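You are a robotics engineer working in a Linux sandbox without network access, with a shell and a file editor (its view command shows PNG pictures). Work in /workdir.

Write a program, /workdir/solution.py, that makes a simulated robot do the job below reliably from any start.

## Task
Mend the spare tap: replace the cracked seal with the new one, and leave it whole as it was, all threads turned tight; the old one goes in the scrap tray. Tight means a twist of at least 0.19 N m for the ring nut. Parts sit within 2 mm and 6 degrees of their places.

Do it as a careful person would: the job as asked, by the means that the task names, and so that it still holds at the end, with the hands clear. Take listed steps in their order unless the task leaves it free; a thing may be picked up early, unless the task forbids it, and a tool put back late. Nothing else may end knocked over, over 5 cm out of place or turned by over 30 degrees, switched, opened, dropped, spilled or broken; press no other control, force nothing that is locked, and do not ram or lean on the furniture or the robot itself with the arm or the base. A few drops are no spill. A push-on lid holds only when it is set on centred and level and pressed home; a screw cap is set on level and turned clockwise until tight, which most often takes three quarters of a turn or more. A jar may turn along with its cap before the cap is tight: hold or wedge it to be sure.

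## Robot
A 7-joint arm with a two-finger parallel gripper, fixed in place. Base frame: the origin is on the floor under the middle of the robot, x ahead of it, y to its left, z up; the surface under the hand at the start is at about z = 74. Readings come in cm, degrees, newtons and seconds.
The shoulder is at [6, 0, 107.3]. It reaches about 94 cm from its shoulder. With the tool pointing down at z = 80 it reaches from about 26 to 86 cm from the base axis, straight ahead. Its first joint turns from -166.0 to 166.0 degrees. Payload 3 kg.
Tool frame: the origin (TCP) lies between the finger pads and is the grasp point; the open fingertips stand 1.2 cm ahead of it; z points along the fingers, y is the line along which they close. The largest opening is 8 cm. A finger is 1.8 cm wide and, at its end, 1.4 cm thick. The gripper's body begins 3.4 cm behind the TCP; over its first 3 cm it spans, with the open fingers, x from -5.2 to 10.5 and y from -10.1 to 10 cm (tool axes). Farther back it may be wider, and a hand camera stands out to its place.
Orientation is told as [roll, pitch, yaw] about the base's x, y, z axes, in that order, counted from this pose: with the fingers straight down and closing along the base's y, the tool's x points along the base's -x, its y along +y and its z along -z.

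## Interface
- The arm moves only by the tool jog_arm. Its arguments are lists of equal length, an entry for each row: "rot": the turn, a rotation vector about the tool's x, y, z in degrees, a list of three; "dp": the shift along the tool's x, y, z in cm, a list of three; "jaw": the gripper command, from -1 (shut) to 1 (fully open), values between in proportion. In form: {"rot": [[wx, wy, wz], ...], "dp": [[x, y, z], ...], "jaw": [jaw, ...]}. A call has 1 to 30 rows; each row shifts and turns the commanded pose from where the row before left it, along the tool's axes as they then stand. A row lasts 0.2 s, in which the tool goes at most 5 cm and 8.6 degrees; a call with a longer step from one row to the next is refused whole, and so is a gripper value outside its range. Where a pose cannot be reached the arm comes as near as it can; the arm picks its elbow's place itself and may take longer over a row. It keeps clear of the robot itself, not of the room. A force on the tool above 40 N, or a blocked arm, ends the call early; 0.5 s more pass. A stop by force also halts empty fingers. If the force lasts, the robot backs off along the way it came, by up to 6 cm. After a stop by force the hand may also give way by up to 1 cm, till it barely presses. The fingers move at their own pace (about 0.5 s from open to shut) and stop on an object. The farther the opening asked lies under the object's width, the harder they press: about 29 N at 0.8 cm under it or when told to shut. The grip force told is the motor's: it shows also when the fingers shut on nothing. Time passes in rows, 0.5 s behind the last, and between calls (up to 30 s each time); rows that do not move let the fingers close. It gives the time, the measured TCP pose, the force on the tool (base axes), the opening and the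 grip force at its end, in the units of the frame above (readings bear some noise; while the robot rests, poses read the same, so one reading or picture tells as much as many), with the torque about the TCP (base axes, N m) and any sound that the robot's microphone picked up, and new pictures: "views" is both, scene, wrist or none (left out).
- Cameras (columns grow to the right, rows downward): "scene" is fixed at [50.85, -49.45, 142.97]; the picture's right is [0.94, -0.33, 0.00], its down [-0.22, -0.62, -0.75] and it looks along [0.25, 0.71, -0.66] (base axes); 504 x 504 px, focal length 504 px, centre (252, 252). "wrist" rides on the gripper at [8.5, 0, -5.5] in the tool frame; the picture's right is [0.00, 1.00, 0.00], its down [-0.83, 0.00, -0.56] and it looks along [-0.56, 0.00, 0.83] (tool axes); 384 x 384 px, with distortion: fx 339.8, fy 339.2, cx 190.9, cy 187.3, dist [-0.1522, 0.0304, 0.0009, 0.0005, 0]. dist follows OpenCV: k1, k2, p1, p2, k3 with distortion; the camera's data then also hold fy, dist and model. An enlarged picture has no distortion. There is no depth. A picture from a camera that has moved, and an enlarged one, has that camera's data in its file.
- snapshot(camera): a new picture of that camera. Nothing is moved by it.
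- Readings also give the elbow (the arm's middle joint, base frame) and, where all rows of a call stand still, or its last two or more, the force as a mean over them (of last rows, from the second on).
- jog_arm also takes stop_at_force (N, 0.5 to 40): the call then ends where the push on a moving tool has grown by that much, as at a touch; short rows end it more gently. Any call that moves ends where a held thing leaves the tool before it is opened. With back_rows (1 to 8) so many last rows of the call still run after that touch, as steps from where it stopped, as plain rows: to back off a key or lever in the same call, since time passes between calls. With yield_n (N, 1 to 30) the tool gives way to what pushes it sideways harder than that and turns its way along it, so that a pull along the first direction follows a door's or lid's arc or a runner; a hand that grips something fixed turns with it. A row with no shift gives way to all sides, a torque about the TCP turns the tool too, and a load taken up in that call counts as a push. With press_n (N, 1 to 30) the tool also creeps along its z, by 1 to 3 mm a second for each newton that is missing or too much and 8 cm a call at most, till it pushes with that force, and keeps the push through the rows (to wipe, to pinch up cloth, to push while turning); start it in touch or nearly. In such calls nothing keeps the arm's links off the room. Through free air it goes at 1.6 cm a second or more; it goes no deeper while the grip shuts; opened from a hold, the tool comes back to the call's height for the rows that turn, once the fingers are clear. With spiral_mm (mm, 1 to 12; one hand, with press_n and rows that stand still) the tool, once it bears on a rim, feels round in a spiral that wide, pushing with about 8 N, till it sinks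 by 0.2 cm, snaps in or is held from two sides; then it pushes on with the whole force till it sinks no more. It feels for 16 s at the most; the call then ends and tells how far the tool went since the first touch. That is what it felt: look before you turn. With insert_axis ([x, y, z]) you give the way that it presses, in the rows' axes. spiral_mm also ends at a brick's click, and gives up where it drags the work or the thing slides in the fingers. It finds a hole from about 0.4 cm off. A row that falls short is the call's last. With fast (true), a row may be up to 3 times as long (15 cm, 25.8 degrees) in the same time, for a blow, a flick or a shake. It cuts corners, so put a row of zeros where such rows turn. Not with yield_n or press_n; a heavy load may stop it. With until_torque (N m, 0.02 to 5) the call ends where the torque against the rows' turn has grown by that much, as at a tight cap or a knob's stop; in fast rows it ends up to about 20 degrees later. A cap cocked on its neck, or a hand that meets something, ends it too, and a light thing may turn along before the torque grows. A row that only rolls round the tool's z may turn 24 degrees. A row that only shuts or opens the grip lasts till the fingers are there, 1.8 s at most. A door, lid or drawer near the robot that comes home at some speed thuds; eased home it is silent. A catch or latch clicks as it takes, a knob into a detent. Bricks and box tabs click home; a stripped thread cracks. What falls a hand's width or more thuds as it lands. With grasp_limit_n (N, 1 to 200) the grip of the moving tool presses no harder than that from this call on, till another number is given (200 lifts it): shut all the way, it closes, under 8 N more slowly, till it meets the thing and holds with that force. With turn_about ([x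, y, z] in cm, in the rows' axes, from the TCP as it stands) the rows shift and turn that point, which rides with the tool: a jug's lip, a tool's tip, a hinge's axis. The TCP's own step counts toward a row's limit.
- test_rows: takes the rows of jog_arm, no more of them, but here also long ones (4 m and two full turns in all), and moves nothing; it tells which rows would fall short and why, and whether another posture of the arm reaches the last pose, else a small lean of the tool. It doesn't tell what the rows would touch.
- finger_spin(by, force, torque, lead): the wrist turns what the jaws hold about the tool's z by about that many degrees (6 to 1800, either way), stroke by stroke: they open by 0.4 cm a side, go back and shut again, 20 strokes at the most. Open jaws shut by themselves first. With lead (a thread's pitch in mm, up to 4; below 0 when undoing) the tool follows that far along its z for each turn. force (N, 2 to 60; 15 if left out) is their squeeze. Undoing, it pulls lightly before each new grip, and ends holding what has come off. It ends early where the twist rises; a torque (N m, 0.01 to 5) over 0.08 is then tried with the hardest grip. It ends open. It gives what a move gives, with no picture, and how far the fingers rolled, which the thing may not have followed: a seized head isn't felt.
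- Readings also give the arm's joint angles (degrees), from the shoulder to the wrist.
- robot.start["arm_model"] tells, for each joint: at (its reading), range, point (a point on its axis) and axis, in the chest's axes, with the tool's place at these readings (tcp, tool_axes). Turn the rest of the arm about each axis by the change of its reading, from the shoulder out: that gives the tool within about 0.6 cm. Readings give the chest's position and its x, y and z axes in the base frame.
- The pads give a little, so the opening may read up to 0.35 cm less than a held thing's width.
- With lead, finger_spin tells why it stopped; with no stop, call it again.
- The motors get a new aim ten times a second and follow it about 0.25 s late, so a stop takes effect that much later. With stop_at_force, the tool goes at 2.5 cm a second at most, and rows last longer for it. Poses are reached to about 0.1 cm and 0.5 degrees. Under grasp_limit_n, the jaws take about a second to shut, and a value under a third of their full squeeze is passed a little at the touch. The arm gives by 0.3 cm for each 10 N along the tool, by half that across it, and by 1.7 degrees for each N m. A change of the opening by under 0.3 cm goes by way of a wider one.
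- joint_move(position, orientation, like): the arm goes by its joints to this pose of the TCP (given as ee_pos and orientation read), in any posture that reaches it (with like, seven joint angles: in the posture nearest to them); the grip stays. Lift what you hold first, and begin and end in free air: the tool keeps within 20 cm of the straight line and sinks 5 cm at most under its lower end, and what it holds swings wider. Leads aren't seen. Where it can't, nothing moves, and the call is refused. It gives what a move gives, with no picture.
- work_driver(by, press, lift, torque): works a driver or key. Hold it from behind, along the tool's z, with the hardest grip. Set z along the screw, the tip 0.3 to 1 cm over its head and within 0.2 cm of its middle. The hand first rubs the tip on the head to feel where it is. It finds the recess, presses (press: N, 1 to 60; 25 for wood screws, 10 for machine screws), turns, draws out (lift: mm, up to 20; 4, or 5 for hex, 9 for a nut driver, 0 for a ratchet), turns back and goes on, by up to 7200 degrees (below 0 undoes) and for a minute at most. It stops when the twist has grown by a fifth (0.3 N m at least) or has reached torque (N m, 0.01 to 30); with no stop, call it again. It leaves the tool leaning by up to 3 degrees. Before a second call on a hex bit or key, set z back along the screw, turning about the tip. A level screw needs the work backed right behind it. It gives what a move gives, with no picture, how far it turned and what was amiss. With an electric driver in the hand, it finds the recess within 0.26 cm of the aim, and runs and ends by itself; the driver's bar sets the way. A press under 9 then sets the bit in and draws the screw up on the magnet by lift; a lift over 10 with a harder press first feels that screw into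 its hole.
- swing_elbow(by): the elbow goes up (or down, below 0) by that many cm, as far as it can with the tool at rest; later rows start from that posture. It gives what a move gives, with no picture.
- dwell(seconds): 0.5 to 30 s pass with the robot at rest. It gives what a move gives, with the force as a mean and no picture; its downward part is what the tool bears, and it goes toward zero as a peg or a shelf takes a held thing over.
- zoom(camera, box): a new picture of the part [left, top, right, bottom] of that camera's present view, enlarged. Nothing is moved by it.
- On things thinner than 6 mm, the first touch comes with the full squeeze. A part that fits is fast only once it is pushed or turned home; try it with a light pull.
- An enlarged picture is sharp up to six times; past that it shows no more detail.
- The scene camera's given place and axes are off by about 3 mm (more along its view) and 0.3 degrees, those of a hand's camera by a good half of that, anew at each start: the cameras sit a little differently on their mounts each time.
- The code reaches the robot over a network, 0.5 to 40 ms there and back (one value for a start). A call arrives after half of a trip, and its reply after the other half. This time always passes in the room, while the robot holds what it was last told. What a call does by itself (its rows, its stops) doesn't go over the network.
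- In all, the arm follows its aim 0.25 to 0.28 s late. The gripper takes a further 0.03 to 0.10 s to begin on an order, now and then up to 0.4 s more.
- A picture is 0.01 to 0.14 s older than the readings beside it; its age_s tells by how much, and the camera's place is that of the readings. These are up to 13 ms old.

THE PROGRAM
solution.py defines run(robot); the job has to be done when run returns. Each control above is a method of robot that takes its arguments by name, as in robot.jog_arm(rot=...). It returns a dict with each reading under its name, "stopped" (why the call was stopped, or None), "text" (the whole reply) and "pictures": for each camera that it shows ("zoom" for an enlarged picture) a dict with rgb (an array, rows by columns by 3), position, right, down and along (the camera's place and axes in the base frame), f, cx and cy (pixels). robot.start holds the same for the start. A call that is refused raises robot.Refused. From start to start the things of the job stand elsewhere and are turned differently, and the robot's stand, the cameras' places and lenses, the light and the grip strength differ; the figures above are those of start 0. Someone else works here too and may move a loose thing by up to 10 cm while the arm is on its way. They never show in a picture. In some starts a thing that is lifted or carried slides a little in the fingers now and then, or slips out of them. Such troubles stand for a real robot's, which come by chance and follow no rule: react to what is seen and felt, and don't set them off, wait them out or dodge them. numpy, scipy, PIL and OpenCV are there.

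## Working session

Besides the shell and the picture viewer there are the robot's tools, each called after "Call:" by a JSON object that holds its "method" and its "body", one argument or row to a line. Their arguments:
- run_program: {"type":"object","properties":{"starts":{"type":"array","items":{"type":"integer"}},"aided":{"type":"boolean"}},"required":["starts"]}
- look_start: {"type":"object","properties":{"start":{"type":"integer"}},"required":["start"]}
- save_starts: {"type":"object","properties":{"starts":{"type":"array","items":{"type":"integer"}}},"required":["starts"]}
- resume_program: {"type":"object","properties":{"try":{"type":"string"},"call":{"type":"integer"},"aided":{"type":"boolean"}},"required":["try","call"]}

Start 0 reads:
time_s: 0.0
ee_pos: [48.46, 19.59, 106.58]
orientation: [0.0, 0.0, 0.0]
contact_force: [1.0, 0.1, 0.3]
torque: [-0.01, -0.03, 0.0]
width: 8.02
grasp_force: 0.1
joint angles: [24.4, -13.3, 0.3, 134.2, 0.1, 59.1, 24.7]
elbow: [6.88, 0.52, 139.97]
chest position: [-0.0, 0.0, 107.3]
chest axes: [[1.0, 0.0, 0.0], [0.0, 1.0, 0.0], [0.0, 0.0, 1.0]]
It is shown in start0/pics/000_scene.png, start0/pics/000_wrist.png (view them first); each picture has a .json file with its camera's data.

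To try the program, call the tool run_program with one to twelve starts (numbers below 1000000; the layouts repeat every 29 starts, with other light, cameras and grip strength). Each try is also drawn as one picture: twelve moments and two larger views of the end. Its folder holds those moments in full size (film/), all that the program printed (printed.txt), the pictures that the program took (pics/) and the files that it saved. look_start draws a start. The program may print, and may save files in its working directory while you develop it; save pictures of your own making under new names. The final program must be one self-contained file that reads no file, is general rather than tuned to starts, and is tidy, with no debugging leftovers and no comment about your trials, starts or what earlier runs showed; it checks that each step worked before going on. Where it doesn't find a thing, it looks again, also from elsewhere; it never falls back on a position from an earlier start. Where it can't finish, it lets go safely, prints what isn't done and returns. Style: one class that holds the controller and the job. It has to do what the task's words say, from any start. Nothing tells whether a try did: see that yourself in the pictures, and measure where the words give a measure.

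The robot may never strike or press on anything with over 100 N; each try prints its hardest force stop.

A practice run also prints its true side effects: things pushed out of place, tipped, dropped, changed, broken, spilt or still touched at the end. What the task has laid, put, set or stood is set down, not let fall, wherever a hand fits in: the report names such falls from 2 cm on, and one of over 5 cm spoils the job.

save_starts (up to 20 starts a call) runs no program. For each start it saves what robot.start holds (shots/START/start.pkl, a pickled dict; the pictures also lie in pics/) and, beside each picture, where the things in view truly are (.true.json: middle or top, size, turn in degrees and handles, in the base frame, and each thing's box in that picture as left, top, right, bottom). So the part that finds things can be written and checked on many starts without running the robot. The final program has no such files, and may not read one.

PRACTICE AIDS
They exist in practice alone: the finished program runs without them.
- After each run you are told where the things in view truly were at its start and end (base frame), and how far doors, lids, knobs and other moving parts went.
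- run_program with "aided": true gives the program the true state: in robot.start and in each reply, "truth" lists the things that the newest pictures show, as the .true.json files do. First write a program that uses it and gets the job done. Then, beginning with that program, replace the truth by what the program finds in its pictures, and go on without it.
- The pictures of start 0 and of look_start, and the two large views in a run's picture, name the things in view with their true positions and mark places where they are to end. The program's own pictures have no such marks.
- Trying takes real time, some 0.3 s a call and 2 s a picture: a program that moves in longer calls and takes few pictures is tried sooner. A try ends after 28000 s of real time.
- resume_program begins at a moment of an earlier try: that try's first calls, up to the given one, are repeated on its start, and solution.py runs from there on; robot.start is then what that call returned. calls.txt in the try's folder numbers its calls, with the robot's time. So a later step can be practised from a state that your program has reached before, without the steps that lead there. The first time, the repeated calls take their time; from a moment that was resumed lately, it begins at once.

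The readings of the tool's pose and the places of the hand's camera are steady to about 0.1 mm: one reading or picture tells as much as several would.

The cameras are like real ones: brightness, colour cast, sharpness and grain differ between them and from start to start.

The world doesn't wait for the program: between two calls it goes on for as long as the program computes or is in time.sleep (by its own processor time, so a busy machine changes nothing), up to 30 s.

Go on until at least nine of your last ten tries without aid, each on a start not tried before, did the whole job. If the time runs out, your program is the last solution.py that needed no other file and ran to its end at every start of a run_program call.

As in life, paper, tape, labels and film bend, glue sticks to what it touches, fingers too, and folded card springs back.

```bash
cd /workdir; ls -laR . | head -50; cat start0/pics/*.json; nproc; free -g; python3 -c "import numpy, scipy, cv2, PIL; print(numpy.__version__, scipy.__version__, cv2.__version__)"
```

```text
.:
total 16
drwxr-xr-x  4 agent agent 4096 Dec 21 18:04 .
drwxr-xr-x 22 root  root  4096 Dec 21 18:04 ..
drwxr-xr-x  2 agent agent 4096 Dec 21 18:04 pics
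drwxr-xr-x  3 agent agent 4096 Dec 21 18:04 start0

./pics:
total 8
drwxr-xr-x 2 agent agent 4096 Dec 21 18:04 .
drwxr-xr-x 4 agent agent 4096 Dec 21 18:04 ..

./start0:
total 12
drwxr-xr-x 3 agent agent 4096 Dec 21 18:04 .
drwxr-xr-x 4 agent agent 4096 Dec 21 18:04 ..
drwxr-xr-x 2 agent agent 4096 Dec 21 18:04 pics

./start0/pics:
total 512
drwxr-xr-x 2 agent agent   4096 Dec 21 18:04 .
drwxr-xr-x 3 agent agent   4096 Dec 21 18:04 ..
-rw-r--r-- 1 agent agent    196 Jan  1  1970 000_scene.json
-rw-r--r-- 1 agent agent 322945 Jan  1  1970 000_scene.png
-rw-r--r-- 1 agent agent    272 Jan  1  1970 000_wrist.json
-rw-r--r-- 1 agent agent 183583 Jan  1  1970 000_wrist.png
{"position": [50.85, -49.45, 142.97], "right": [0.944, -0.3298, 0.0], "down": [-0.2168, -0.6204, -0.7538], "along": [0.2486, 0.7116, -0.6572], "f": 503.6, "cx": 252.0, "cy": 252.0, "age_s": 0.016}{"position": [40.01, 19.47, 112.07], "right": [-0.0013, 1.0, -0.0001], "down": [0.8266, 0.0011, 0.5627], "along": [0.5627, 0.0006, -0.8266], "f": 339.8, "cx": 190.9, "cy": 187.3, "fy": 339.2, "dist": [-0.1522, 0.0304, 0.0009, 0.0005, 0], "model": "radial", "age_s": 0.021}2
               total        used        free      shared  buff/cache   available
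Mem:               3           0           3           0           0           3
Swap:              0           0           0
2.3.5 1.16.1 4.12.0
```

View /workdir/start0/pics/000_scene.png

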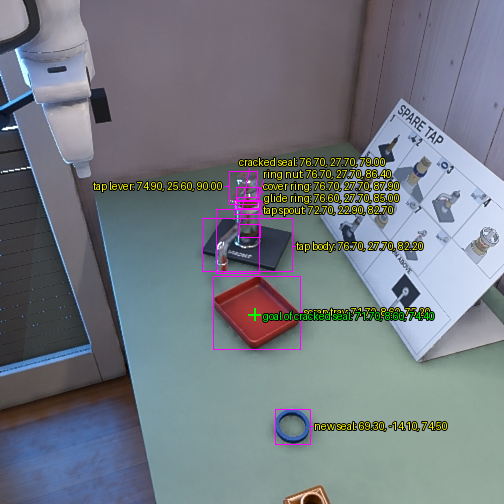

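View /workdir/start0/pics/000_wrist.png

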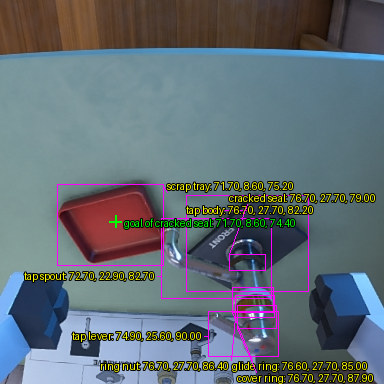

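Call:
{"method": "save_starts", "body": {
  "starts": [0,1,2,3,4,5,6,7,8,9,10,11,12,13,14,15,16,17,18,19]
}}

```text
shots/0: start.pkl, pics/000_scene.true.json, pics/000_wrist.true.json
shots/1: start.pkl, pics/000_scene.true.json, pics/000_wrist.true.json
shots/2: start.pkl, pics/000_scene.true.json, pics/000_wrist.true.json
shots/3: start.pkl, pics/000_scene.true.json, pics/000_wrist.true.json
shots/4: start.pkl, pics/000_scene.true.json, pics/000_wrist.true.json
shots/5: start.pkl, pics/000_scene.true.json, pics/000_wrist.true.json
shots/6: start.pkl, pics/000_scene.true.json, pics/000_wrist.true.json
shots/7: start.pkl, pics/000_scene.true.json, pics/000_wrist.true.json
shots/8: start.pkl, pics/000_scene.true.json, pics/000_wrist.true.json
shots/9: start.pkl, pics/000_scene.true.json, pics/000_wrist.true.json
shots/10: start.pkl, pics/000_scene.true.json, pics/000_wrist.true.json
shots/11: start.pkl, pics/000_scene.true.json, pics/000_wrist.true.json
shots/12: start.pkl, pics/000_scene.true.json, pics/000_wrist.true.json
shots/13: start.pkl, pics/000_scene.true.json, pics/000_wrist.true.json
shots/14: start.pkl, pics/000_scene.true.json, pics/000_wrist.true.json
shots/15: start.pkl, pics/000_scene.true.json, pics/000_wrist.true.json
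shots/16: start.pkl, pics/000_scene.true.json, pics/000_wrist.true.json
shots/17: start.pkl, pics/000_scene.true.json, pics/000_wrist.true.json
shots/18: start.pkl, pics/000_scene.true.json, pics/000_wrist.true.json
shots/19: start.pkl, pics/000_scene.true.json, pics/000_wrist.true.json
```

```bash
cd /workdir; ls -R shots | head -30; cat shots/0/pics/*.true.json; python3 -c "
import pickle
d=pickle.load(open('shots/0/start.pkl','rb'))
for k,v in d.items():
    if k!='pictures': print(k,repr(v))
for c,p in d['pictures'].items():
    print(c,{k:(v if k!='rgb' else v.shape) for k,v in p.items()})
"
```

```text
shots:
0
1
10
11
12
13
14
15
16
17
18
19
2
3
4
5
6
7
8
9

shots/0:
pics
start.pkl

shots/0/pics:
000_scene.json
000_scene.png
000_scene.true.json
{"time_s": 0.0, "things": [{"name": "tap body", "centre": [76.7, 27.7, 82.2], "size": [16.0, 12.0, 16.4], "yaw": -39.0, "tilt": 0, "foot_top_z": [74.0, 90.4], "box": [202, 218, 292, 271]}, {"name": "new seal", "centre": [69.3, -14.1, 74.5], "size": [5.1, 5.1, 1.0], "yaw": -44.0, "tilt": 0, "foot_top_z": [74.0, 75.0], "box": [275, 409, 310, 444]}, {"name": "tap spout", "centre": [72.7, 22.9, 82.7], "size": [4.9, 17.2, 6.4], "yaw": -39.0, "tilt": 1, "foot_top_z": [79.4, 86.0], "box": [216, 209, 259, 273]}, {"name": "glide ring", "centre": [76.6, 27.7, 85.0], "size": [5.1, 5.1, 1.0], "yaw": -39.0, "tilt": 1, "foot_top_z": [84.5, 85.5], "box": [234, 200, 260, 214]}, {"name": "cover ring", "centre": [76.7, 27.7, 87.9], "size": [4.7, 4.7, 1.4], "yaw": -39.0, "tilt": 0, "foot_top_z": [87.2, 88.6], "box": [236, 187, 259, 201]}, {"name": "tap lever", "centre": [74.9, 25.6, 90.0], "size": [4.0, 9.5, 2.8], "yaw": -39.0, "tilt": 4, "foot_top_z": [88.3, 91.7], "box": [229, 171, 257, 204]}, {"name": "ring nut", "centre": [76.7, 27.7, 86.4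], "size": [4.7, 4.7, 1.7], "yaw": -39.0, "tilt": 0, "foot_top_z": [85.5, 87.2], "box": [237, 197, 259, 208]}, {"name": "cracked seal", "centre": [76.7, 27.7, 79.0], "size": [5.1, 5.1, 1.0], "yaw": -39.0, "tilt": 1, "foot_top_z": [78.5, 79.5], "box": [239, 224, 260, 237]}, {"name": "scrap", "top": [71.7, 8.6, 74.4], "size": [12.4, 10.4], "yaw": 107.0}, {"name": "scrap tray", "centre": [71.7, 8.6, 75.2], "size": [13.0, 11.0, 2.5], "yaw": 107.0, "tilt": 0, "foot_top_z": [74.0, 76.5], "box": [213, 276, 300, 349]}]}{"time_s": 0.0, "things": [{"name": "tap body", "centre": [76.7, 27.7, 82.2], "size": [16.0, 12.0, 16.4], "yaw": -39.0, "tilt": 0, "foot_top_z": [74.0, 90.4], "box": [186, 195, 308, 291]}, {"name": "new seal", "centre": [69.3, -14.1, 74.5], "size": [5.1, 5.1, 1.0], "yaw": -44.0, "tilt": 0, "foot_top_z": [74.0, 75.0]}, {"name": "tap spout", "centre": [72.7, 22.9, 82.7], "size": [4.9, 17.2, 6.4], "yaw": -39.0, "tilt": 1, "foot_top_z": [79.4, 86.0], "box": [161, 218, 271, 298]}, {"name": "glide ring", "centre": [76.6, 27.7, 85.0], "size": [5.1, 5.1, 1.0], "yaw": -39.0, "tilt": 1, "foot_top_z": [84.5, 85.5], "box": [232, 287, 273, 312]}, {"name": "cover ring", "centre": [76.7, 27.7, 87.9], "size": [4.7, 4.7, 1.4], "yaw": -39.0, "tilt": 0, "foot_top_z": [87.2, 88.6], "box": [237, 305, 276, 328]}, {"name": "tap lever", "centre": [74.9, 25.6, 90.0], "size": [4.0, 9.5, 2.8], "yaw": -39.0, "tilt": 4, "foot_top_z": [88.3, 91.7], "box": [208, 311, 278, 356]}, {"name": "ring nut", "centre": [76.7, 27.7, 86.4], "size": [4.7, 4.7, 1.7], "yaw": -39.0, "tilt": 0, "foot_top_z": [85.5, 87.2], "box": [235, 295, 274, 317]}, {"name": "cracked seal", "centre": [76.7, 27.7, 79.0], "size": [5.1, 5.1, 1.0], "yaw": -39.0, "tilt": 1, "foot_top_z": [78.5, 79.5], "box": [229, 254, 265, 270]},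 {"name": "scrap", "top": [71.7, 8.6, 74.4], "size": [12.4, 10.4], "yaw": 107.0}, {"name": "scrap tray", "centre": [71.7, 8.6, 75.2], "size": [13.0, 11.0, 2.5], "yaw": 107.0, "tilt": 0, "foot_top_z": [74.0, 76.5], "box": [57, 184, 163, 265]}]}stopped None
text 'time_s: 0.0\nee_pos: [48.46, 19.59, 106.58]\norientation: [0.0, 0.0, 0.0]\ncontact_force: [1.0, 0.1, 0.3]\ntorque: [-0.01, -0.03, 0.0]\nwidth: 8.02\ngrasp_force: 0.1\njoint angles: [24.4, -13.3, 0.3, 134.2, 0.1, 59.1, 24.7]\nelbow: [6.88, 0.52, 139.97]\nchest position: [-0.0, 0.0, 107.3]\nchest axes: [[1.0, 0.0, 0.0], [0.0, 1.0, 0.0], [0.0, 0.0, 1.0]]'
time_s 0.0
ee_pos [48.46, 19.59, 106.58]
orientation [0.0, 0.0, 0.0]
contact_force [1.0, 0.1, 0.3]
torque [-0.01, -0.03, 0.0]
width 8.02
grasp_force 0.1
joint angles [24.4, -13.3, 0.3, 134.2, 0.1, 59.1, 24.7]
elbow [6.88, 0.52, 139.97]
chest position [-0.0, 0.0, 107.3]
chest axes [[1.0, 0.0, 0.0], [0.0, 1.0, 0.0], [0.0, 0.0, 1.0]]
arm_model {'at': [24.39, -13.27, 0.33, 134.21, 0.09, 59.06, 24.67], 'range': [[-164.0, 164.0], [-99.0, 99.0], [-164.0, 164.0], [6.0, 174.0], [-164.0, 164.0], [-33.0, 179.0], [-209.0, 119.0]], 'point': [[6.0, 0.0, 0.0], [6.0, 0.0, 0.0], [-0.61, -3.0, 30.76], [6.69, 0.36, 32.65], [40.47, 15.9, 19.98], [40.47, 15.9, 19.98], [48.46, 19.57, 9.29]], 'axis': [[0.0, 0.0, 1.0], [-0.413, 0.9107, 0.0], [-0.2091, -0.0948, 0.9733], [-0.4182, 0.9084, -0.0013], [0.7794, 0.358, -0.5141], [-0.4175, 0.9087, -0.0001], [0.0001, 0.0, -1.0]], 'slides': [False, False, False, False, False, False, False], 'tcp': [48.46, 19.57, -0.71], 'tool_axes': [[-1.0, 0.0, -0.0001], [0.0, 1.0, 0.0], [0.0001, 0.0, -1.0]]}
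scene {'position': array([ 50.85, -49.45, 142.97]), 'right': array([ 0.944 , -0.3298,  0.    ]), 'down': array([-0.2168, -0.6204, -0.7538]), 'along': array([ 0.2486,  0.7116, -0.6572]), 'f': 503.6, 'cx': 252.0, 'cy': 252.0, 'age_s': 0.016, 'rgb': (504, 504, 3)}
wrist {'position': array([ 40.01,  19.47, 112.07]), 'right': array([-1.3e-03,  1.0e+00, -1.0e-04]), 'down': array([0.8266, 0.0011, 0.5627]), 'along': array([ 5.627e-01,  6.000e-04, -8.266e-01]), 'f': 339.8, 'cx': 190.9, 'cy': 187.3, 'fy': 339.2, 'dist': array([-0.1522,  0.0304,  0.0009,  0.0005,  0.    ]), 'model': 'radial', 'age_s': 0.021, 'rgb': (384, 384, 3)}
```

```bash
cd /workdir; mkdir -p tmp; cat > mont.py <<'E'
import pickle,sys,json,numpy as np
from PIL import Image, ImageDraw
def mont(ims,n,out,labels=None):
    w=max(i.shape[1] for i in ims);h=max(i.shape[0] for i in ims)
    r=(len(ims)+n-1)//n
    M=Image.new('RGB',(w*n,h*r))
    d=ImageDraw.Draw(M)
    for k,i in enumerate(ims):
        M.paste(Image.fromarray(i),((k%n)*w,(k//n)*h))
        d.text(((k%n)*w+3,(k//n)*h+3),str(labels[k] if labels else k),fill=(255,255,0))
    M.save(out)
if __name__=='__main__':
    S=[pickle.load(open(f'shots/{s}/start.pkl','rb')) for s in range(20)]
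    mont([s['pictures']['scene']['rgb'] for s in S[:9]],3,'tmp/sc0.png')
    mont([s['pictures']['scene']['rgb'] for s in S[9:18]],3,'tmp/sc1.png',list(range(9,18)))
    mont([s['pictures']['wrist']['rgb'] for s in S],5,'tmp/wr0.png')
    for s in range(20):
        t=json.load(open(f'shots/{s}/pics/000_scene.true.json'))['things']
        print(s,S[s]['ee_pos'],S[s]['orientation'],S[s]['pictures']['scene']['position'])
        for x in t: print('   ',x['name'],x.get('centre',x.get('top')),x['size'],x['yaw'],x.get('foot_top_z'))
E
python3 mont.py
```

```text
0 [48.46, 19.59, 106.58] [0.0, 0.0, 0.0] [ 50.85 -49.45 142.97]
    tap body [76.7, 27.7, 82.2] [16.0, 12.0, 16.4] -39.0 [74.0, 90.4]
    new seal [69.3, -14.1, 74.5] [5.1, 5.1, 1.0] -44.0 [74.0, 75.0]
    tap spout [72.7, 22.9, 82.7] [4.9, 17.2, 6.4] -39.0 [79.4, 86.0]
    glide ring [76.6, 27.7, 85.0] [5.1, 5.1, 1.0] -39.0 [84.5, 85.5]
    cover ring [76.7, 27.7, 87.9] [4.7, 4.7, 1.4] -39.0 [87.2, 88.6]
    tap lever [74.9, 25.6, 90.0] [4.0, 9.5, 2.8] -39.0 [88.3, 91.7]
    ring nut [76.7, 27.7, 86.4] [4.7, 4.7, 1.7] -39.0 [85.5, 87.2]
    cracked seal [76.7, 27.7, 79.0] [5.1, 5.1, 1.0] -39.0 [78.5, 79.5]
    scrap [71.7, 8.6, 74.4] [12.4, 10.4] 107.0 None
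    scrap tray [71.7, 8.6, 75.2] [13.0, 11.0, 2.5] 107.0 [74.0, 76.5]
1 [38.09, -6.85, 112.66] [0.0, 0.0, 0.0] [ 34.16 -44.24 152.34]
    tap body [66.1, 26.8, 82.2] [16.0, 12.0, 16.4] -121.0 [74.0, 90.4]
    new seal [68.5, 3.3, 74.5] [5.1, 5.1, 1.0] 135.0 [74.0, 75.0]
    tap spout [60.8, 30.0, 82.7] [4.9, 17.2, 6.4] -121.0 [79.4, 86.0]
    glide ring [66.0, 26.8, 85.0] [5.1, 5.1, 1.0] -121.0 [84.5, 85.5]
    cover ring [66.1, 26.8, 87.9] [4.7, 4.7, 1.4] -121.0 [87.2, 88.6]
    tap lever [63.7, 28.2, 90.0] [4.0, 9.5, 2.8] -121.0 [88.3, 91.7]
    ring nut [66.1, 26.8, 86.4] [4.7, 4.7, 1.7] -121.0 [85.5, 87.2]
    cracked seal [66.1, 26.8, 79.0] [5.1, 5.1, 1.0] -121.0 [78.5, 79.5]
    scrap [48.4, 15.0, 74.4] [12.4, 10.4] 179.0 None
    soap bottle [55.0, -29.0, 79.4] [5.2, 5.2, 10.8] -90.0 [74.0, 84.8]
2 [39.22, -28.55, 104.15] [0.0, 0.0, 0.0] [ 41.   -69.44 138.98]
    tap body [74.7, 8.5, 82.2] [16.0, 12.0, 16.4] -93.0 [74.0, 90.4]
    new seal [61.6, -10.3, 74.5] [5.1, 5.1, 1.0] 31.0 [74.0, 75.0]
    tap spout [68.5, 8.8, 82.7] [4.9, 17.2, 6.4] -93.0 [79.4, 86.0]
    glide ring [74.7, 8.5, 85.0] [5.1, 5.1, 1.0] -93.0 [84.5, 85.5]
    cover ring [74.7, 8.5, 87.9] [4.7, 4.7, 1.4] -93.0 [87.2, 88.6]
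    tap lever [72.0, 8.6, 90.0] [4.0, 9.5, 2.8] -93.0 [88.3, 91.7]
    ring nut [74.7, 8.5, 86.4] [4.7, 4.7, 1.7] -93.0 [85.5, 87.2]
    cracked seal [74.7, 8.5, 79.0] [5.1, 5.1, 1.0] -93.0 [78.5, 79.5]
    scrap [74.4, -12.0, 74.4] [12.4, 10.4] 107.0 None
    pump collar [56.0, -47.0, 75.4] [3.7, 3.7, 2.9] -90.0 [74.0, 76.9]
    soap bottle [65.0, -44.0, 79.4] [5.2, 5.2, 10.8] -90.0 [74.0, 84.8]
    pump head [56.1, -56.5, 75.1] [2.6, 5.3, 2.2] -90.0 [74.0, 76.2]
3 [45.99, -6.92, 104.8] [0.0, 0.0, 0.0] [  0.   -81.67 116.38]
    tap body [64.4, 17.5, 82.2] [16.0, 12.0, 16.4] -24.0 [74.0, 90.4]
    new seal [45.5, -3.1, 74.5] [5.1, 5.1, 1.0] 83.0 [74.0, 75.0]
    tap spout [61.9, 11.9, 82.7] [4.9, 17.2, 6.4] -24.0 [79.4, 86.0]
    glide ring [64.4, 17.5, 85.0] [5.1, 5.1, 1.0] -24.0 [84.5, 85.5]
    cover ring [64.4, 17.5, 87.9] [4.7, 4.7, 1.4] -24.0 [87.2, 88.6]
    tap lever [63.3, 15.0, 90.0] [4.0, 9.5, 2.8] -24.0 [88.3, 91.7]
    ring nut [64.4, 17.5, 86.4] [4.7, 4.7, 1.7] -24.0 [85.5, 87.2]
    cracked seal [64.4, 17.5, 79.0] [5.1, 5.1, 1.0] -24.0 [78.5, 79.5]
    scrap [67.4, -0.6, 74.4] [12.4, 10.4] -167.0 None
    scrap tray [67.4, -0.6, 75.2] [13.0, 11.0, 2.5] -167.0 [74.0, 76.5]
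    soap bottle [55.0, -39.0, 79.4] [5.2, 5.2, 10.8] -90.0 [74.0, 84.8]
4 [35.72, 20.27, 113.79] [0.0, 0.0, 0.0] [  5.77 -92.57 196.31]
    tap body [66.6, 19.5, 82.2] [16.0, 12.0, 16.4] -127.0 [74.0, 90.4]
    new seal [55.2, -0.2, 74.5] [5.1, 5.1, 1.0] 50.0 [74.0, 75.0]
    tap spout [61.6, 23.2, 82.7] [4.9, 17.2, 6.4] -127.0 [79.4, 86.0]
    glide ring [66.5, 19.5, 85.0] [5.1, 5.1, 1.0] -127.0 [84.5, 85.5]
    cover ring [66.6, 19.5, 87.9] [4.7, 4.7, 1.4] -127.0 [87.2, 88.6]
    tap lever [64.4, 21.1, 90.0] [4.0, 9.5, 2.8] -127.0 [88.3, 91.7]
    ring nut [66.6, 19.5, 86.4] [4.7, 4.7, 1.7] -127.0 [85.5, 87.2]
    cracked seal [66.6, 19.5, 79.0] [5.1, 5.1, 1.0] -127.0 [78.5, 79.5]
    scrap [68.8, -6.2, 74.4] [12.4, 10.4] -59.0 None
5 [41.28, 25.49, 104.27] [0.0, 0.0, 0.0] [ 33.64 -78.69 158.6 ]
    tap body [68.1, 20.6, 82.2] [16.0, 12.0, 16.4] -145.0 [74.0, 90.4]
    new seal [51.6, 1.3, 74.5] [5.1, 5.1, 1.0] 147.0 [74.0, 75.0]
    tap spout [64.5, 25.6, 82.7] [4.9, 17.2, 6.4] -145.0 [79.4, 86.0]
    glide ring [68.1, 20.6, 85.0] [5.1, 5.1, 1.0] -145.0 [84.5, 85.5]
    cover ring [68.1, 20.6, 87.9] [4.7, 4.7, 1.4] -145.0 [87.2, 88.6]
    tap lever [66.5, 22.8, 90.0] [4.0, 9.5, 2.8] -145.0 [88.3, 91.7]
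    ring nut [68.1, 20.6, 86.4] [4.7, 4.7, 1.7] -145.0 [85.5, 87.2]
    cracked seal [68.1, 20.6, 79.0] [5.1, 5.1, 1.0] -145.0 [78.5, 79.5]
    scrap [64.9, -6.2, 74.4] [12.4, 10.4] -117.0 None
6 [39.31, 26.14, 107.36] [0.0, 0.0, -0.1] [  9.69 -76.53 169.73]
    tap body [76.6, 3.6, 82.2] [16.0, 12.0, 16.4] -122.0 [74.0, 90.4]
    new seal [57.7, 11.7, 74.5] [5.1, 5.1, 1.0] 100.0 [74.0, 75.0]
    tap spout [71.4, 7.0, 82.7] [4.9, 17.2, 6.4] -122.0 [79.4, 86.0]
    glide ring [76.6, 3.7, 85.0] [5.1, 5.1, 1.0] -122.0 [84.5, 85.5]
    cover ring [76.6, 3.6, 87.9] [4.7, 4.7, 1.4] -122.0 [87.2, 88.6]
    tap lever [74.3, 5.1, 90.0] [4.0, 9.5, 2.8] -122.0 [88.3, 91.7]
    ring nut [76.6, 3.6, 86.4] [4.7, 4.7, 1.7] -122.0 [85.5, 87.2]
    cracked seal [76.6, 3.6, 79.0] [5.1, 5.1, 1.0] -122.0 [78.5, 79.5]
    scrap [71.2, -21.3, 74.4] [12.4, 10.4] -69.0 None
7 [-9.77, 47.52, 114.25] [0.0, 0.0, 0.0] [ 24.65   2.36 148.16]
    tap body [9.0, 69.9, 82.2] [16.0, 12.0, 16.4] -100.0 [74.0, 90.4]
    new seal [14.8, 49.7, 74.5] [5.1, 5.1, 1.0] 22.0 [74.0, 75.0]
    tap spout [2.9, 71.0, 82.7] [4.9, 17.2, 6.4] -100.0 [79.4, 86.0]
    glide ring [8.9, 70.0, 85.0] [5.1, 5.1, 1.0] -100.0 [84.5, 85.5]
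    cover ring [9.0, 69.9, 87.9] [4.7, 4.7, 1.4] -100.0 [87.2, 88.6]
    tap lever [6.3, 70.4, 90.0] [4.0, 9.5, 2.8] -100.0 [88.3, 91.7]
    ring nut [9.0, 69.9, 86.4] [4.7, 4.7, 1.7] -100.0 [85.5, 87.2]
    cracked seal [9.0, 69.9, 79.0] [5.1, 5.1, 1.0] -100.0 [78.5, 79.5]
    scrap [28.8, 61.8, 74.4] [12.4, 10.4] -57.0 None
8 [34.27, 34.35, 108.5] [0.0, 0.0, 0.0] [  5.    50.   135.38]
    tap body [52.7, 45.8, 82.2] [16.0, 12.0, 16.4] -101.0 [74.0, 90.4]
    new seal [41.5, 25.6, 74.5] [5.1, 5.1, 1.0] 12.0 [74.0, 75.0]
    tap spout [46.7, 47.0, 82.7] [4.9, 17.2, 6.4] -101.0 [79.4, 86.0]
    glide ring [52.7, 45.8, 85.0] [5.1, 5.1, 1.0] -101.0 [84.5, 85.5]
    cover ring [52.7, 45.8, 87.9] [4.7, 4.7, 1.4] -101.0 [87.2, 88.6]
    tap lever [50.0, 46.4, 90.0] [4.0, 9.5, 2.8] -101.0 [88.3, 91.7]
    ring nut [52.7, 45.8, 86.4] [4.7, 4.7, 1.7] -101.0 [85.5, 87.2]
    cracked seal [52.7, 45.8, 79.0] [5.1, 5.1, 1.0] -101.0 [78.5, 79.5]
    scrap [56.9, 18.1, 74.4] [12.4, 10.4] -93.0 None
    scrap tray [56.9, 18.1, 75.2] [13.0, 11.0, 2.5] -93.0 [74.0, 76.5]
9 [29.61, 39.78, 114.31] [0.0, 0.0, -0.1] [ 24.01 -38.96 156.2 ]
    tap body [66.9, 21.6, 82.2] [16.0, 12.0, 16.4] -72.0 [74.0, 90.4]
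    new seal [50.2, 6.6, 74.5] [5.1, 5.1, 1.0] -101.0 [74.0, 75.0]
    tap spout [61.0, 19.7, 82.7] [4.9, 17.2, 6.4] -72.0 [79.4, 86.0]
    glide ring [66.8, 21.6, 85.0] [5.1, 5.1, 1.0] -72.0 [84.5, 85.5]
    cover ring [66.9, 21.6, 87.9] [4.7, 4.7, 1.4] -72.0 [87.2, 88.6]
    tap lever [64.2, 20.8, 90.0] [4.0, 9.5, 2.8] -72.0 [88.3, 91.7]
    ring nut [66.9, 21.6, 86.4] [4.7, 4.7, 1.7] -72.0 [85.5, 87.2]
    cracked seal [66.9, 21.6, 79.0] [5.1, 5.1, 1.0] -72.0 [78.5, 79.5]
    scrap [66.8, -4.0, 74.4] [12.4, 10.4] -126.0 None
10 [51.14, 19.42, 104.31] [0.0, 0.0, 0.0] [ 55.47 -65.48 130.51]
    tap body [71.8, 10.5, 82.2] [16.0, 12.0, 16.4] -61.0 [74.0, 90.4]
    new seal [55.6, -10.6, 74.5] [5.1, 5.1, 1.0] 96.0 [74.0, 75.0]
    tap spout [66.3, 7.5, 82.7] [4.9, 17.2, 6.4] -61.0 [79.4, 86.0]
    glide ring [71.7, 10.5, 85.0] [5.1, 5.1, 1.0] -61.0 [84.5, 85.5]
    cover ring [71.8, 10.5, 87.9] [4.7, 4.7, 1.4] -61.0 [87.2, 88.6]
    tap lever [69.3, 9.2, 90.0] [4.0, 9.5, 2.8] -61.0 [88.3, 91.7]
    ring nut [71.8, 10.5, 86.4] [4.7, 4.7, 1.7] -61.0 [85.5, 87.2]
    cracked seal [71.8, 10.5, 79.0] [5.1, 5.1, 1.0] -61.0 [78.5, 79.5]
    scrap [69.6, -13.0, 74.4] [12.4, 10.4] 15.0 None
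11 [-13.51, 46.6, 108.28] [0.0, 0.0, 0.0] [ 78.58 -28.11 154.08]
    tap body [16.8, 66.2, 82.2] [16.0, 12.0, 16.4] -104.0 [74.0, 90.4]
    new seal [28.7, 51.5, 74.5] [5.1, 5.1, 1.0] 141.0 [74.0, 75.0]
    tap spout [10.7, 67.6, 82.7] [4.9, 17.2, 6.4] -104.0 [79.4, 86.0]
    glide ring [16.7, 66.2, 85.0] [5.1, 5.1, 1.0] -104.0 [84.5, 85.5]
    cover ring [16.7, 66.2, 87.9] [4.7, 4.7, 1.4] -104.0 [87.2, 88.6]
    tap lever [14.0, 66.8, 90.0] [4.0, 9.5, 2.8] -104.0 [88.3, 91.7]
    ring nut [16.7, 66.2, 86.4] [4.7, 4.7, 1.7] -104.0 [85.5, 87.2]
    cracked seal [16.7, 66.2, 79.0] [5.1, 5.1, 1.0] -104.0 [78.5, 79.5]
    scrap [41.1, 60.5, 74.4] [12.4, 10.4] -34.0 None
12 [51.64, 7.34, 103.99] [0.0, 0.0, 0.0] [ 45.89 -59.42 123.65]
    tap body [70.2, 22.4, 82.2] [16.0, 12.0, 16.4] -51.0 [74.0, 90.4]
    new seal [51.5, -0.4, 74.5] [5.1, 5.1, 1.0] -95.0 [74.0, 75.0]
    tap spout [65.4, 18.5, 82.7] [4.9, 17.2, 6.4] -51.0 [79.4, 86.0]
    glide ring [70.2, 22.4, 85.0] [5.1, 5.1, 1.0] -51.0 [84.5, 85.5]
    cover ring [70.2, 22.4, 87.9] [4.7, 4.7, 1.4] -51.0 [87.2, 88.6]
    tap lever [68.0, 20.7, 90.0] [4.0, 9.5, 2.8] -51.0 [88.3, 91.7]
    ring nut [70.2, 22.4, 86.4] [4.7, 4.7, 1.7] -51.0 [85.5, 87.2]
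    cracked seal [70.2, 22.4, 79.0] [5.1, 5.1, 1.0] -51.0 [78.5, 79.5]
    scrap [70.2, -4.2, 74.4] [12.4, 10.4] -36.0 None
    scrap tray [70.2, -4.2, 75.2] [13.0, 11.0, 2.5] -36.0 [74.0, 76.5]
13 [43.43, -21.66, 109.71] [0.0, 0.0, 0.0] [  5.19 -48.44 115.27]
    tap body [71.4, 12.5, 82.2] [16.0, 12.0, 16.4] -97.0 [74.0, 90.4]
    new seal [50.0, -1.1, 74.5] [5.1, 5.1, 1.0] -116.0 [74.0, 75.0]
    tap spout [65.3, 13.3, 82.7] [4.9, 17.2, 6.4] -97.0 [79.4, 86.0]
    glide ring [71.4, 12.5, 85.0] [5.1, 5.1, 1.0] -97.0 [84.5, 85.5]
    cover ring [71.4, 12.5, 87.9] [4.7, 4.7, 1.4] -97.0 [87.2, 88.6]
    tap lever [68.7, 12.8, 90.0] [4.0, 9.5, 2.8] -97.0 [88.3, 91.7]
    ring nut [71.4, 12.5, 86.4] [4.7, 4.7, 1.7] -97.0 [85.5, 87.2]
    cracked seal [71.4, 12.5, 79.0] [5.1, 5.1, 1.0] -97.0 [78.5, 79.5]
    scrap [68.2, -9.1, 74.4] [12.4, 10.4] -118.0 None
    soap bottle [60.0, -39.0, 79.4] [5.2, 5.2, 10.8] -90.0 [74.0, 84.8]
    pump collar [51.0, -42.0, 75.4] [3.7, 3.7, 2.9] -90.0 [74.0, 76.9]
    scrap tray [68.2, -9.1, 75.2] [13.0, 11.0, 2.5] -118.0 [74.0, 76.5]
14 [39.59, 4.61, 110.94] [0.0, 0.0, 0.0] [ 17.71 -89.96 116.25]
    tap body [59.8, 30.8, 82.2] [16.0, 12.0, 16.4] -48.0 [74.0, 90.4]
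    new seal [49.1, 10.1, 74.5] [5.1, 5.1, 1.0] 102.0 [74.0, 75.0]
    tap spout [55.1, 26.6, 82.7] [4.9, 17.2, 6.4] -48.0 [79.4, 86.0]
    glide ring [59.7, 30.7, 85.0] [5.1, 5.1, 1.0] -48.0 [84.5, 85.5]
    cover ring [59.8, 30.8, 87.9] [4.7, 4.7, 1.4] -48.0 [87.2, 88.6]
    tap lever [57.7, 28.9, 90.0] [4.0, 9.5, 2.8] -48.0 [88.3, 91.7]
    ring nut [59.8, 30.8, 86.4] [4.7, 4.7, 1.7] -48.0 [85.5, 87.2]
    cracked seal [59.8, 30.8, 79.0] [5.1, 5.1, 1.0] -48.0 [78.5, 79.5]
    scrap [62.5, 1.7, 74.4] [12.4, 10.4] -72.0 None
    scrap tray [62.5, 1.7, 75.2] [13.0, 11.0, 2.5] -72.0 [74.0, 76.5]
15 [39.92, -1.86, 111.54] [0.0, 0.0, 0.0] [ -1.69  80.46 144.74]
    tap body [56.5, 54.7, 82.2] [16.0, 12.0, 16.4] -56.0 [74.0, 90.4]
    new seal [52.5, 30.8, 74.5] [5.1, 5.1, 1.0] 141.0 [74.0, 75.0]
    tap spout [51.3, 51.2, 82.7] [4.9, 17.2, 6.4] -56.0 [79.4, 86.0]
    glide ring [56.4, 54.6, 85.0] [5.1, 5.1, 1.0] -56.0 [84.5, 85.5]
    cover ring [56.5, 54.7, 87.9] [4.7, 4.7, 1.4] -56.0 [87.2, 88.6]
    tap lever [54.2, 53.1, 90.0] [4.0, 9.5, 2.8] -56.0 [88.3, 91.7]
    ring nut [56.5, 54.7, 86.4] [4.7, 4.7, 1.7] -56.0 [85.5, 87.2]
    cracked seal [56.5, 54.7, 79.0] [5.1, 5.1, 1.0] -56.0 [78.5, 79.5]
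    scrap [64.7, 36.2, 74.4] [12.4, 10.4] -89.0 None
    sponge fin [57.2, -0.5, 79.9] [0.6, 6.0, 7.5] -90.0 [76.2, 83.7]
    pump head [41.1, -1.5, 75.1] [2.6, 5.3, 2.2] -90.0 [74.0, 76.2]
    soap bottle [50.0, 11.0, 79.4] [5.2, 5.2, 10.8] -90.0 [74.0, 84.8]
    pump barrel [64.0, -0.5, 81.4] [2.8, 2.8, 10.4] -90.0 [76.2, 86.6]
    pump collar [41.0, 8.0, 75.4] [3.7, 3.7, 2.9] -90.0 [74.0, 76.9]
    neck seal [49.0, 0.0, 74.4] [2.8, 2.8, 0.8] -90.0 [74.0, 74.8]
    pump spring [58.0, 4.7, 76.7] [1.1, 1.1, 3.4] -90.0 [75.0, 78.4]
16 [43.74, -6.91, 105.73] [0.0, 0.0, 0.0] [ -5.83 -40.48 106.62]
    tap body [62.5, 17.0, 82.2] [16.0, 12.0, 16.4] -140.0 [74.0, 90.4]
    new seal [56.8, 1.8, 74.5] [5.1, 5.1, 1.0] 100.0 [74.0, 75.0]
    tap spout [58.5, 21.8, 82.7] [4.9, 17.2, 6.4] -140.0 [79.4, 86.0]
    glide ring [62.4, 17.1, 85.0] [5.1, 5.1, 1.0] -140.0 [84.5, 85.5]
    cover ring [62.5, 17.0, 87.9] [4.7, 4.7, 1.4] -140.0 [87.2, 88.6]
    tap lever [60.7, 19.2, 90.0] [4.0, 9.5, 2.8] -140.0 [88.3, 91.7]
    ring nut [62.5, 17.0, 86.4] [4.7, 4.7, 1.7] -140.0 [85.5, 87.2]
    cracked seal [62.5, 17.0, 79.0] [5.1, 5.1, 1.0] -140.0 [78.5, 79.5]
    scrap [67.8, -9.9, 74.4] [12.4, 10.4] -90.0 None
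    soap bottle [60.0, -29.0, 79.4] [5.2, 5.2, 10.8] -90.0 [74.0, 84.8]
    scrap tray [67.8, -9.9, 75.2] [13.0, 11.0, 2.5] -90.0 [74.0, 76.5]
    pump collar [51.0, -32.0, 75.4] [3.7, 3.7, 2.9] -90.0 [74.0, 76.9]
17 [40.34, -10.63, 104.3] [0.0, 0.0, 0.0] [ 19.99 -79.68 159.35]
    tap body [76.2, 13.5, 82.2] [16.0, 12.0, 16.4] -75.0 [74.0, 90.4]
    new seal [54.6, 12.1, 74.5] [5.1, 5.1, 1.0] 113.0 [74.0, 75.0]
    tap spout [70.1, 12.0, 82.7] [4.9, 17.2, 6.4] -75.0 [79.4, 86.0]
    glide ring [76.1, 13.5, 85.0] [5.1, 5.1, 1.0] -75.0 [84.5, 85.5]
    cover ring [76.2, 13.5, 87.9] [4.7, 4.7, 1.4] -75.0 [87.2, 88.6]
    tap lever [73.5, 12.8, 90.0] [4.0, 9.5, 2.8] -75.0 [88.3, 91.7]
    ring nut [76.2, 13.5, 86.4] [4.7, 4.7, 1.7] -75.0 [85.5, 87.2]
    cracked seal [76.2, 13.5, 79.0] [5.1, 5.1, 1.0] -75.0 [78.5, 79.5]
    scrap [70.8, -8.0, 74.4] [12.4, 10.4] -74.0 None
    pump collar [56.0, -32.0, 75.4] [3.7, 3.7, 2.9] -90.0 [74.0, 76.9]
    soap bottle [65.0, -29.0, 79.4] [5.2, 5.2, 10.8] -90.0 [74.0, 84.8]
    scrap tray [70.8, -8.0, 75.2] [13.0, 11.0, 2.5] -74.0 [74.0, 76.5]
18 [44.42, 4.05, 113.8] [0.0, 0.0, 0.0] [  33.79 -152.07  210.95]
    tap body [68.8, 23.8, 82.2] [16.0, 12.0, 16.4] -146.0 [74.0, 90.4]
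    new seal [62.0, 9.4, 74.5] [5.1, 5.1, 1.0] -102.0 [74.0, 75.0]
    tap spout [65.3, 29.0, 82.7] [4.9, 17.2, 6.4] -146.0 [79.4, 86.0]
    glide ring [68.7, 23.9, 85.0] [5.1, 5.1, 1.0] -146.0 [84.5, 85.5]
    cover ring [68.8, 23.8, 87.9] [4.7, 4.7, 1.4] -146.0 [87.2, 88.6]
    tap lever [67.2, 26.1, 90.0] [4.0, 9.5, 2.8] -146.0 [88.3, 91.7]
    ring nut [68.8, 23.8, 86.4] [4.7, 4.7, 1.7] -146.0 [85.5, 87.2]
    cracked seal [68.8, 23.8, 79.0] [5.1, 5.1, 1.0] -146.0 [78.5, 79.5]
    scrap [77.6, 3.9, 74.4] [12.4, 10.4] -102.0 None
19 [33.11, 35.73, 113.98] [0.0, 0.0, 0.0] [-14.84 -59.09 154.01]
    tap body [72.3, 11.5, 82.2] [16.0, 12.0, 16.4] -101.0 [74.0, 90.4]
    new seal [57.8, -0.7, 74.5] [5.1, 5.1, 1.0] -98.0 [74.0, 75.0]
    tap spout [66.2, 12.7, 82.7] [4.9, 17.2, 6.4] -101.0 [79.4, 86.0]
    glide ring [72.3, 11.5, 85.0] [5.1, 5.1, 1.0] -101.0 [84.5, 85.5]
    cover ring [72.3, 11.5, 87.9] [4.7, 4.7, 1.4] -101.0 [87.2, 88.6]
    tap lever [69.6, 12.1, 90.0] [4.0, 9.5, 2.8] -101.0 [88.3, 91.7]
    ring nut [72.3, 11.5, 86.4] [4.7, 4.7, 1.7] -101.0 [85.5, 87.2]
    cracked seal [72.3, 11.5, 79.0] [5.1, 5.1, 1.0] -101.0 [78.5, 79.5]
    scrap [54.6, 11.6, 74.4] [12.4, 10.4] 173.0 None
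```

Call:
{"method": "save_starts", "body": {
  "starts": [20,21,22,23,24,25,26,27,28]
}}

```text
shots/20: start.pkl, pics/000_scene.true.json, pics/000_wrist.true.json
shots/21: start.pkl, pics/000_scene.true.json, pics/000_wrist.true.json
shots/22: start.pkl, pics/000_scene.true.json, pics/000_wrist.true.json
shots/23: start.pkl, pics/000_scene.true.json, pics/000_wrist.true.json
shots/24: start.pkl, pics/000_scene.true.json, pics/000_wrist.true.json
shots/25: start.pkl, pics/000_scene.true.json, pics/000_wrist.true.json
shots/26: start.pkl, pics/000_scene.true.json, pics/000_wrist.true.json
shots/27: start.pkl, pics/000_scene.true.json, pics/000_wrist.true.json
shots/28: start.pkl, pics/000_scene.true.json, pics/000_wrist.true.json
```

View /workdir/tmp/sc0.png

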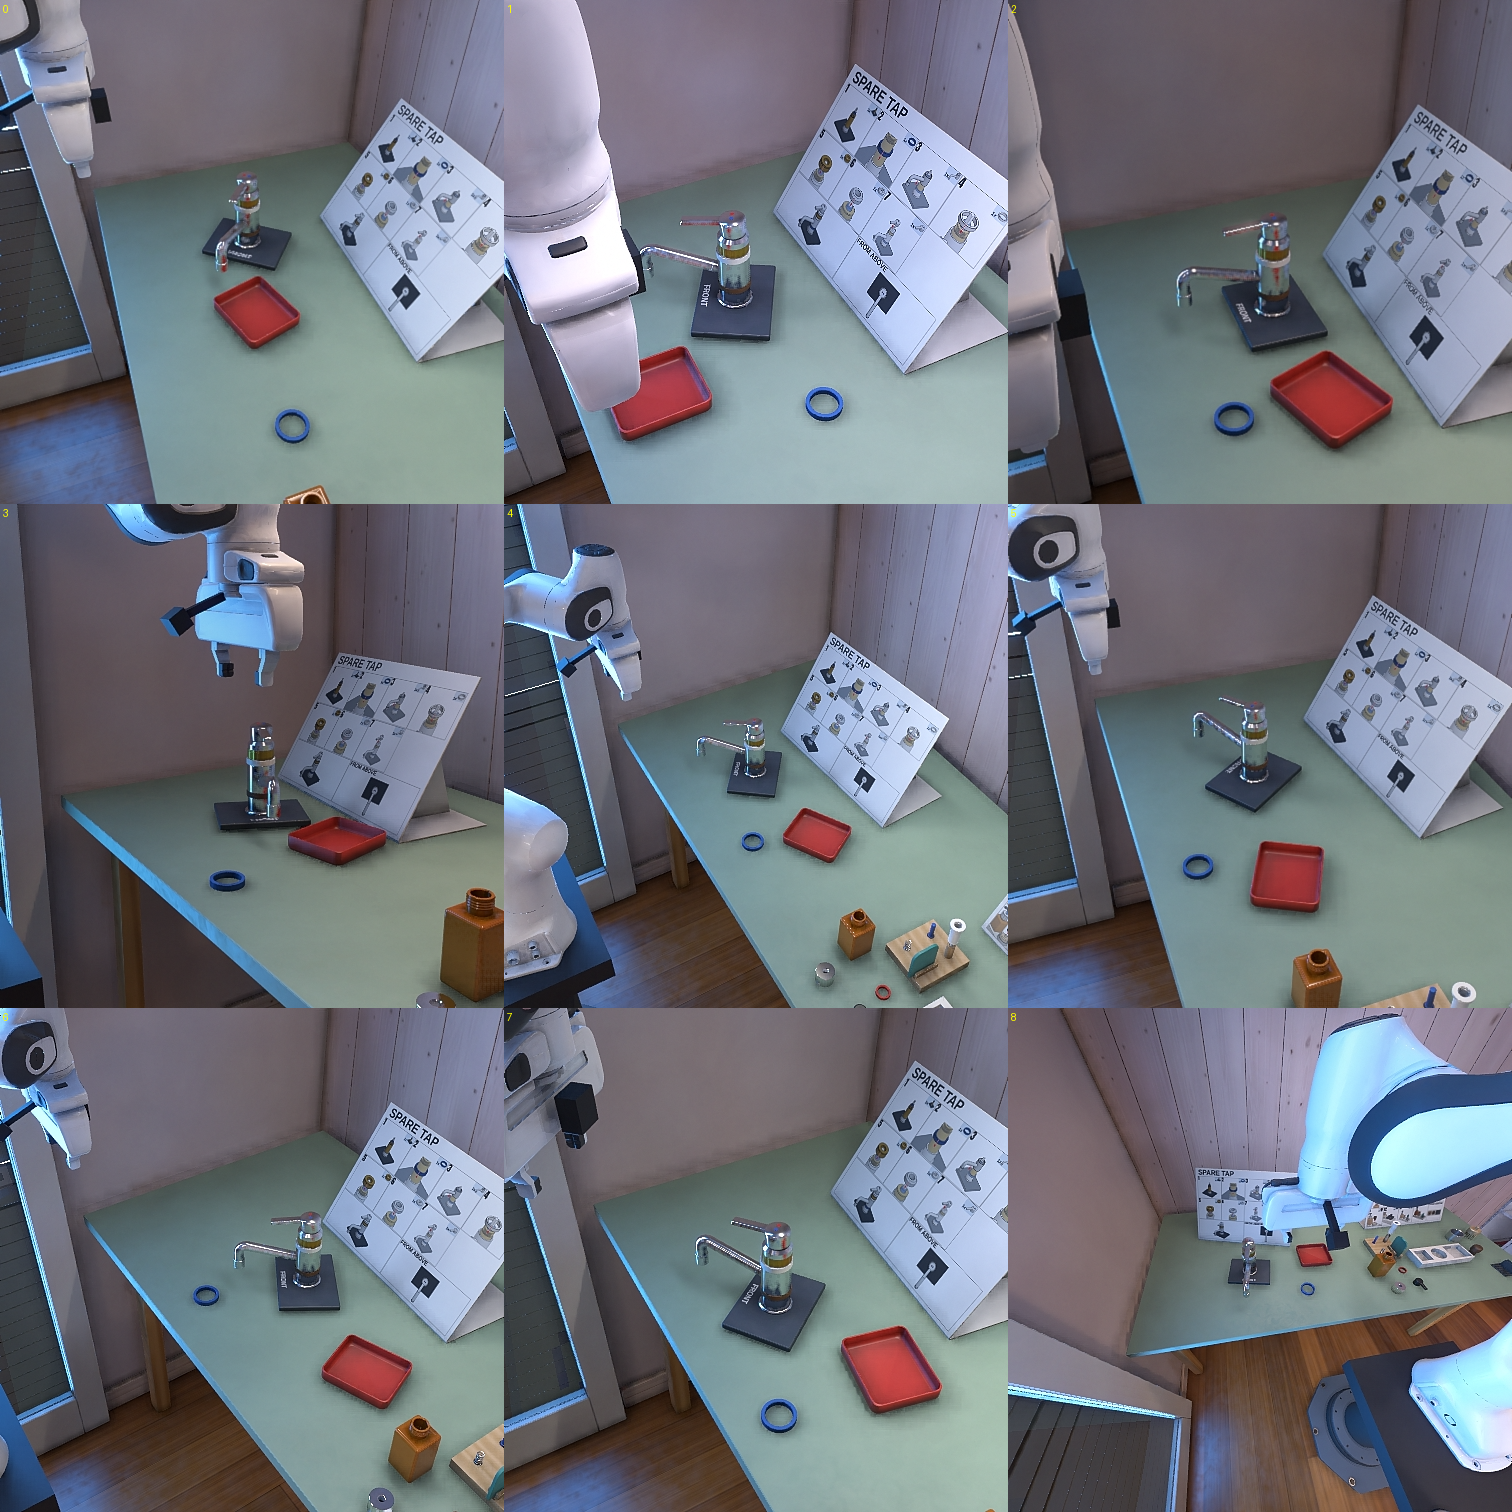

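```bash
cd /workdir; cat > solution.py <<'E'
import numpy as np
from PIL import Image
def run(robot):
    def z(name,cam,box):
        r=robot.zoom(camera=cam,box=box)
        p=r['pictures']['zoom']
        print(name,{k:(v if k!='rgb' else v.shape) for k,v in p.items()})
        Image.fromarray(p['rgb']).save(name+'.png')
    z('b0','scene',[290,70,400,180])
    z('b1','scene',[370,110,480,220])
    z('b2','scene',[280,160,410,290])
    z('b3','scene',[400,160,504,264])
    z('b4','scene',[325,225,435,335])
    z('t0','scene',[170,200,280,310])
    print(robot.start.keys())
E
```

```text
(no output)
```

Call:
{"method": "run_program", "body": {
  "starts": [1],
  "aided": true
}}

```text
start 1: the program ran to its end; ended at 1 s after 6 calls; force stops 0; side effects: none; picture: runs/003_start1/film.png
truly, at the start (base frame, cm): tap body middle [66.1, 26.8, 82.2], turned -121.0 degrees; new seal middle [68.5, 3.3, 74.5], turned 135.0 degrees; tap spout middle [60.8, 30.0, 82.7], turned -121.0 degrees; glide ring middle [66.0, 26.8, 85.0], turned -121.0 degrees; cover ring middle [66.1, 26.8, 87.9], turned -121.0 degrees; tap lever middle [63.7, 28.2, 90.0], turned -121.0 degrees; ring nut middle [66.1, 26.8, 86.4], turned -121.0 degrees; cracked seal middle [66.1, 26.8, 79.0], turned -121.0 degrees; scrap top [48.4, 15.0, 74.4], turned 179.0 degrees; soap bottle middle [55.0, -29.0, 79.4], turned -90.0 degrees
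truly, at the end (base frame, cm): tap body middle [66.1, 26.8, 82.2], turned -121.0 degrees; new seal middle [68.5, 3.3, 74.5], turned 135.0 degrees; tap spout middle [60.8, 30.0, 82.7], turned -121.0 degrees; glide ring middle [66.0, 26.8, 85.0], turned -121.0 degrees; cover ring middle [66.1, 26.8, 87.9], turned -121.0 degrees; tap lever middle [63.7, 28.2, 90.0], turned -121.0 degrees; ring nut middle [66.1, 26.8, 86.4], turned -121.0 degrees; cracked seal middle [66.1, 26.8, 79.0], turned -121.0 degrees; scrap top [48.4, 15.0, 74.4], turned 179.0 degrees; soap bottle middle [55.0, -29.0, 79.4], turned -90.0 degrees
b0 {'position': array([ 34.16, -44.24, 152.34]), 'right': array([ 0.8972, -0.4417,  0.    ]), 'down': array([-0.2905, -0.5899, -0.7534]), 'along': array([ 0.3328,  0.6759, -0.6576]), 'f': 3172.3, 'cx': -174.1, 'cy': 833.9, 'age_s': 0.049, 'rgb': (504, 504, 3)}
b1 {'position': array([ 34.16, -44.24, 152.34]), 'right': array([ 0.8972, -0.4417,  0.    ]), 'down': array([-0.2905, -0.5899, -0.7534]), 'along': array([ 0.3328,  0.6759, -0.6576]), 'f': 3172.3, 'cx': -540.7, 'cy': 650.6, 'age_s': 0.039, 'rgb': (504, 504, 3)}
b2 {'position': array([ 34.16, -44.24, 152.34]), 'right': array([ 0.8972, -0.4417,  0.    ]), 'down': array([-0.2905, -0.5899, -0.7534]), 'along': array([ 0.3328,  0.6759, -0.6576]), 'f': 2684.2, 'cx': -108.6, 'cy': 356.7, 'age_s': 0.045, 'rgb': (504, 504, 3)}
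b3 {'position': array([ 34.16, -44.24, 152.34]), 'right': array([ 0.8972, -0.4417,  0.    ]), 'down': array([-0.2905, -0.5899, -0.7534]), 'along': array([ 0.3328,  0.6759, -0.6576]), 'f': 3355.3, 'cx': -717.2, 'cy': 445.8, 'age_s': 0.042, 'rgb': (504, 504, 3)}
b4 {'position': array([ 34.16, -44.24, 152.34]), 'right': array([ 0.8972, -0.4417,  0.    ]), 'down': array([-0.2905, -0.5899, -0.7534]), 'along': array([ 0.3328,  0.6759, -0.6576]), 'f': 3172.3, 'cx': -334.5, 'cy': 123.7, 'age_s': 0.049, 'rgb': (504, 504, 3)}
t0 {'position': array([ 34.16, -44.24, 152.34]), 'right': array([ 0.8972, -0.4417,  0.    ]), 'down': array([-0.2905, -0.5899, -0.7534]), 'along': array([ 0.3328,  0.6759, -0.6576]), 'f': 3172.3, 'cx': 375.7, 'cy': 238.3, 'age_s': 0.036, 'rgb': (504, 504, 3)}
dict_keys(['stopped', 'text', 'time_s', 'ee_pos', 'orientation', 'contact_force', 'torque', 'width', 'grasp_force', 'joint angles', 'elbow', 'chest position', 'chest axes', 'truth', 'pictures', 'arm_model'])
```

```bash
cd /workdir; ls -R runs/003_start1 | head -40; python3 -c "
from mont import *
import glob
d='runs/003_start1/'
import os
f=lambda n:[p for p in glob.glob(d+'**/'+n+'.png',recursive=True)][0]
mont([np.array(Image.open(f(n))) for n in ['b0','b1','b2','b3','b4','t0']],3,'tmp/a.png')"
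```

```text
runs/003_start1:
b0.png
b1.png
b2.png
b3.png
b4.png
calls.txt
film
film.png
pics
printed.txt
solution.py
t0.png

runs/003_start1/film:
00_0s.png
01_0s.png
02_0s.png
03_0s.png
04_0s.png
05_0s.png
06_1s.png
07_1s.png
08_1s.png
09_1s.png
10_1s.png
11_1s.png

runs/003_start1/pics:
000_scene.json
000_scene.png
000_wrist.json
000_wrist.png
001_zoom.json
001_zoom.png
002_zoom.json
002_zoom.png
003_zoom.json
003_zoom.png
004_zoom.json
```

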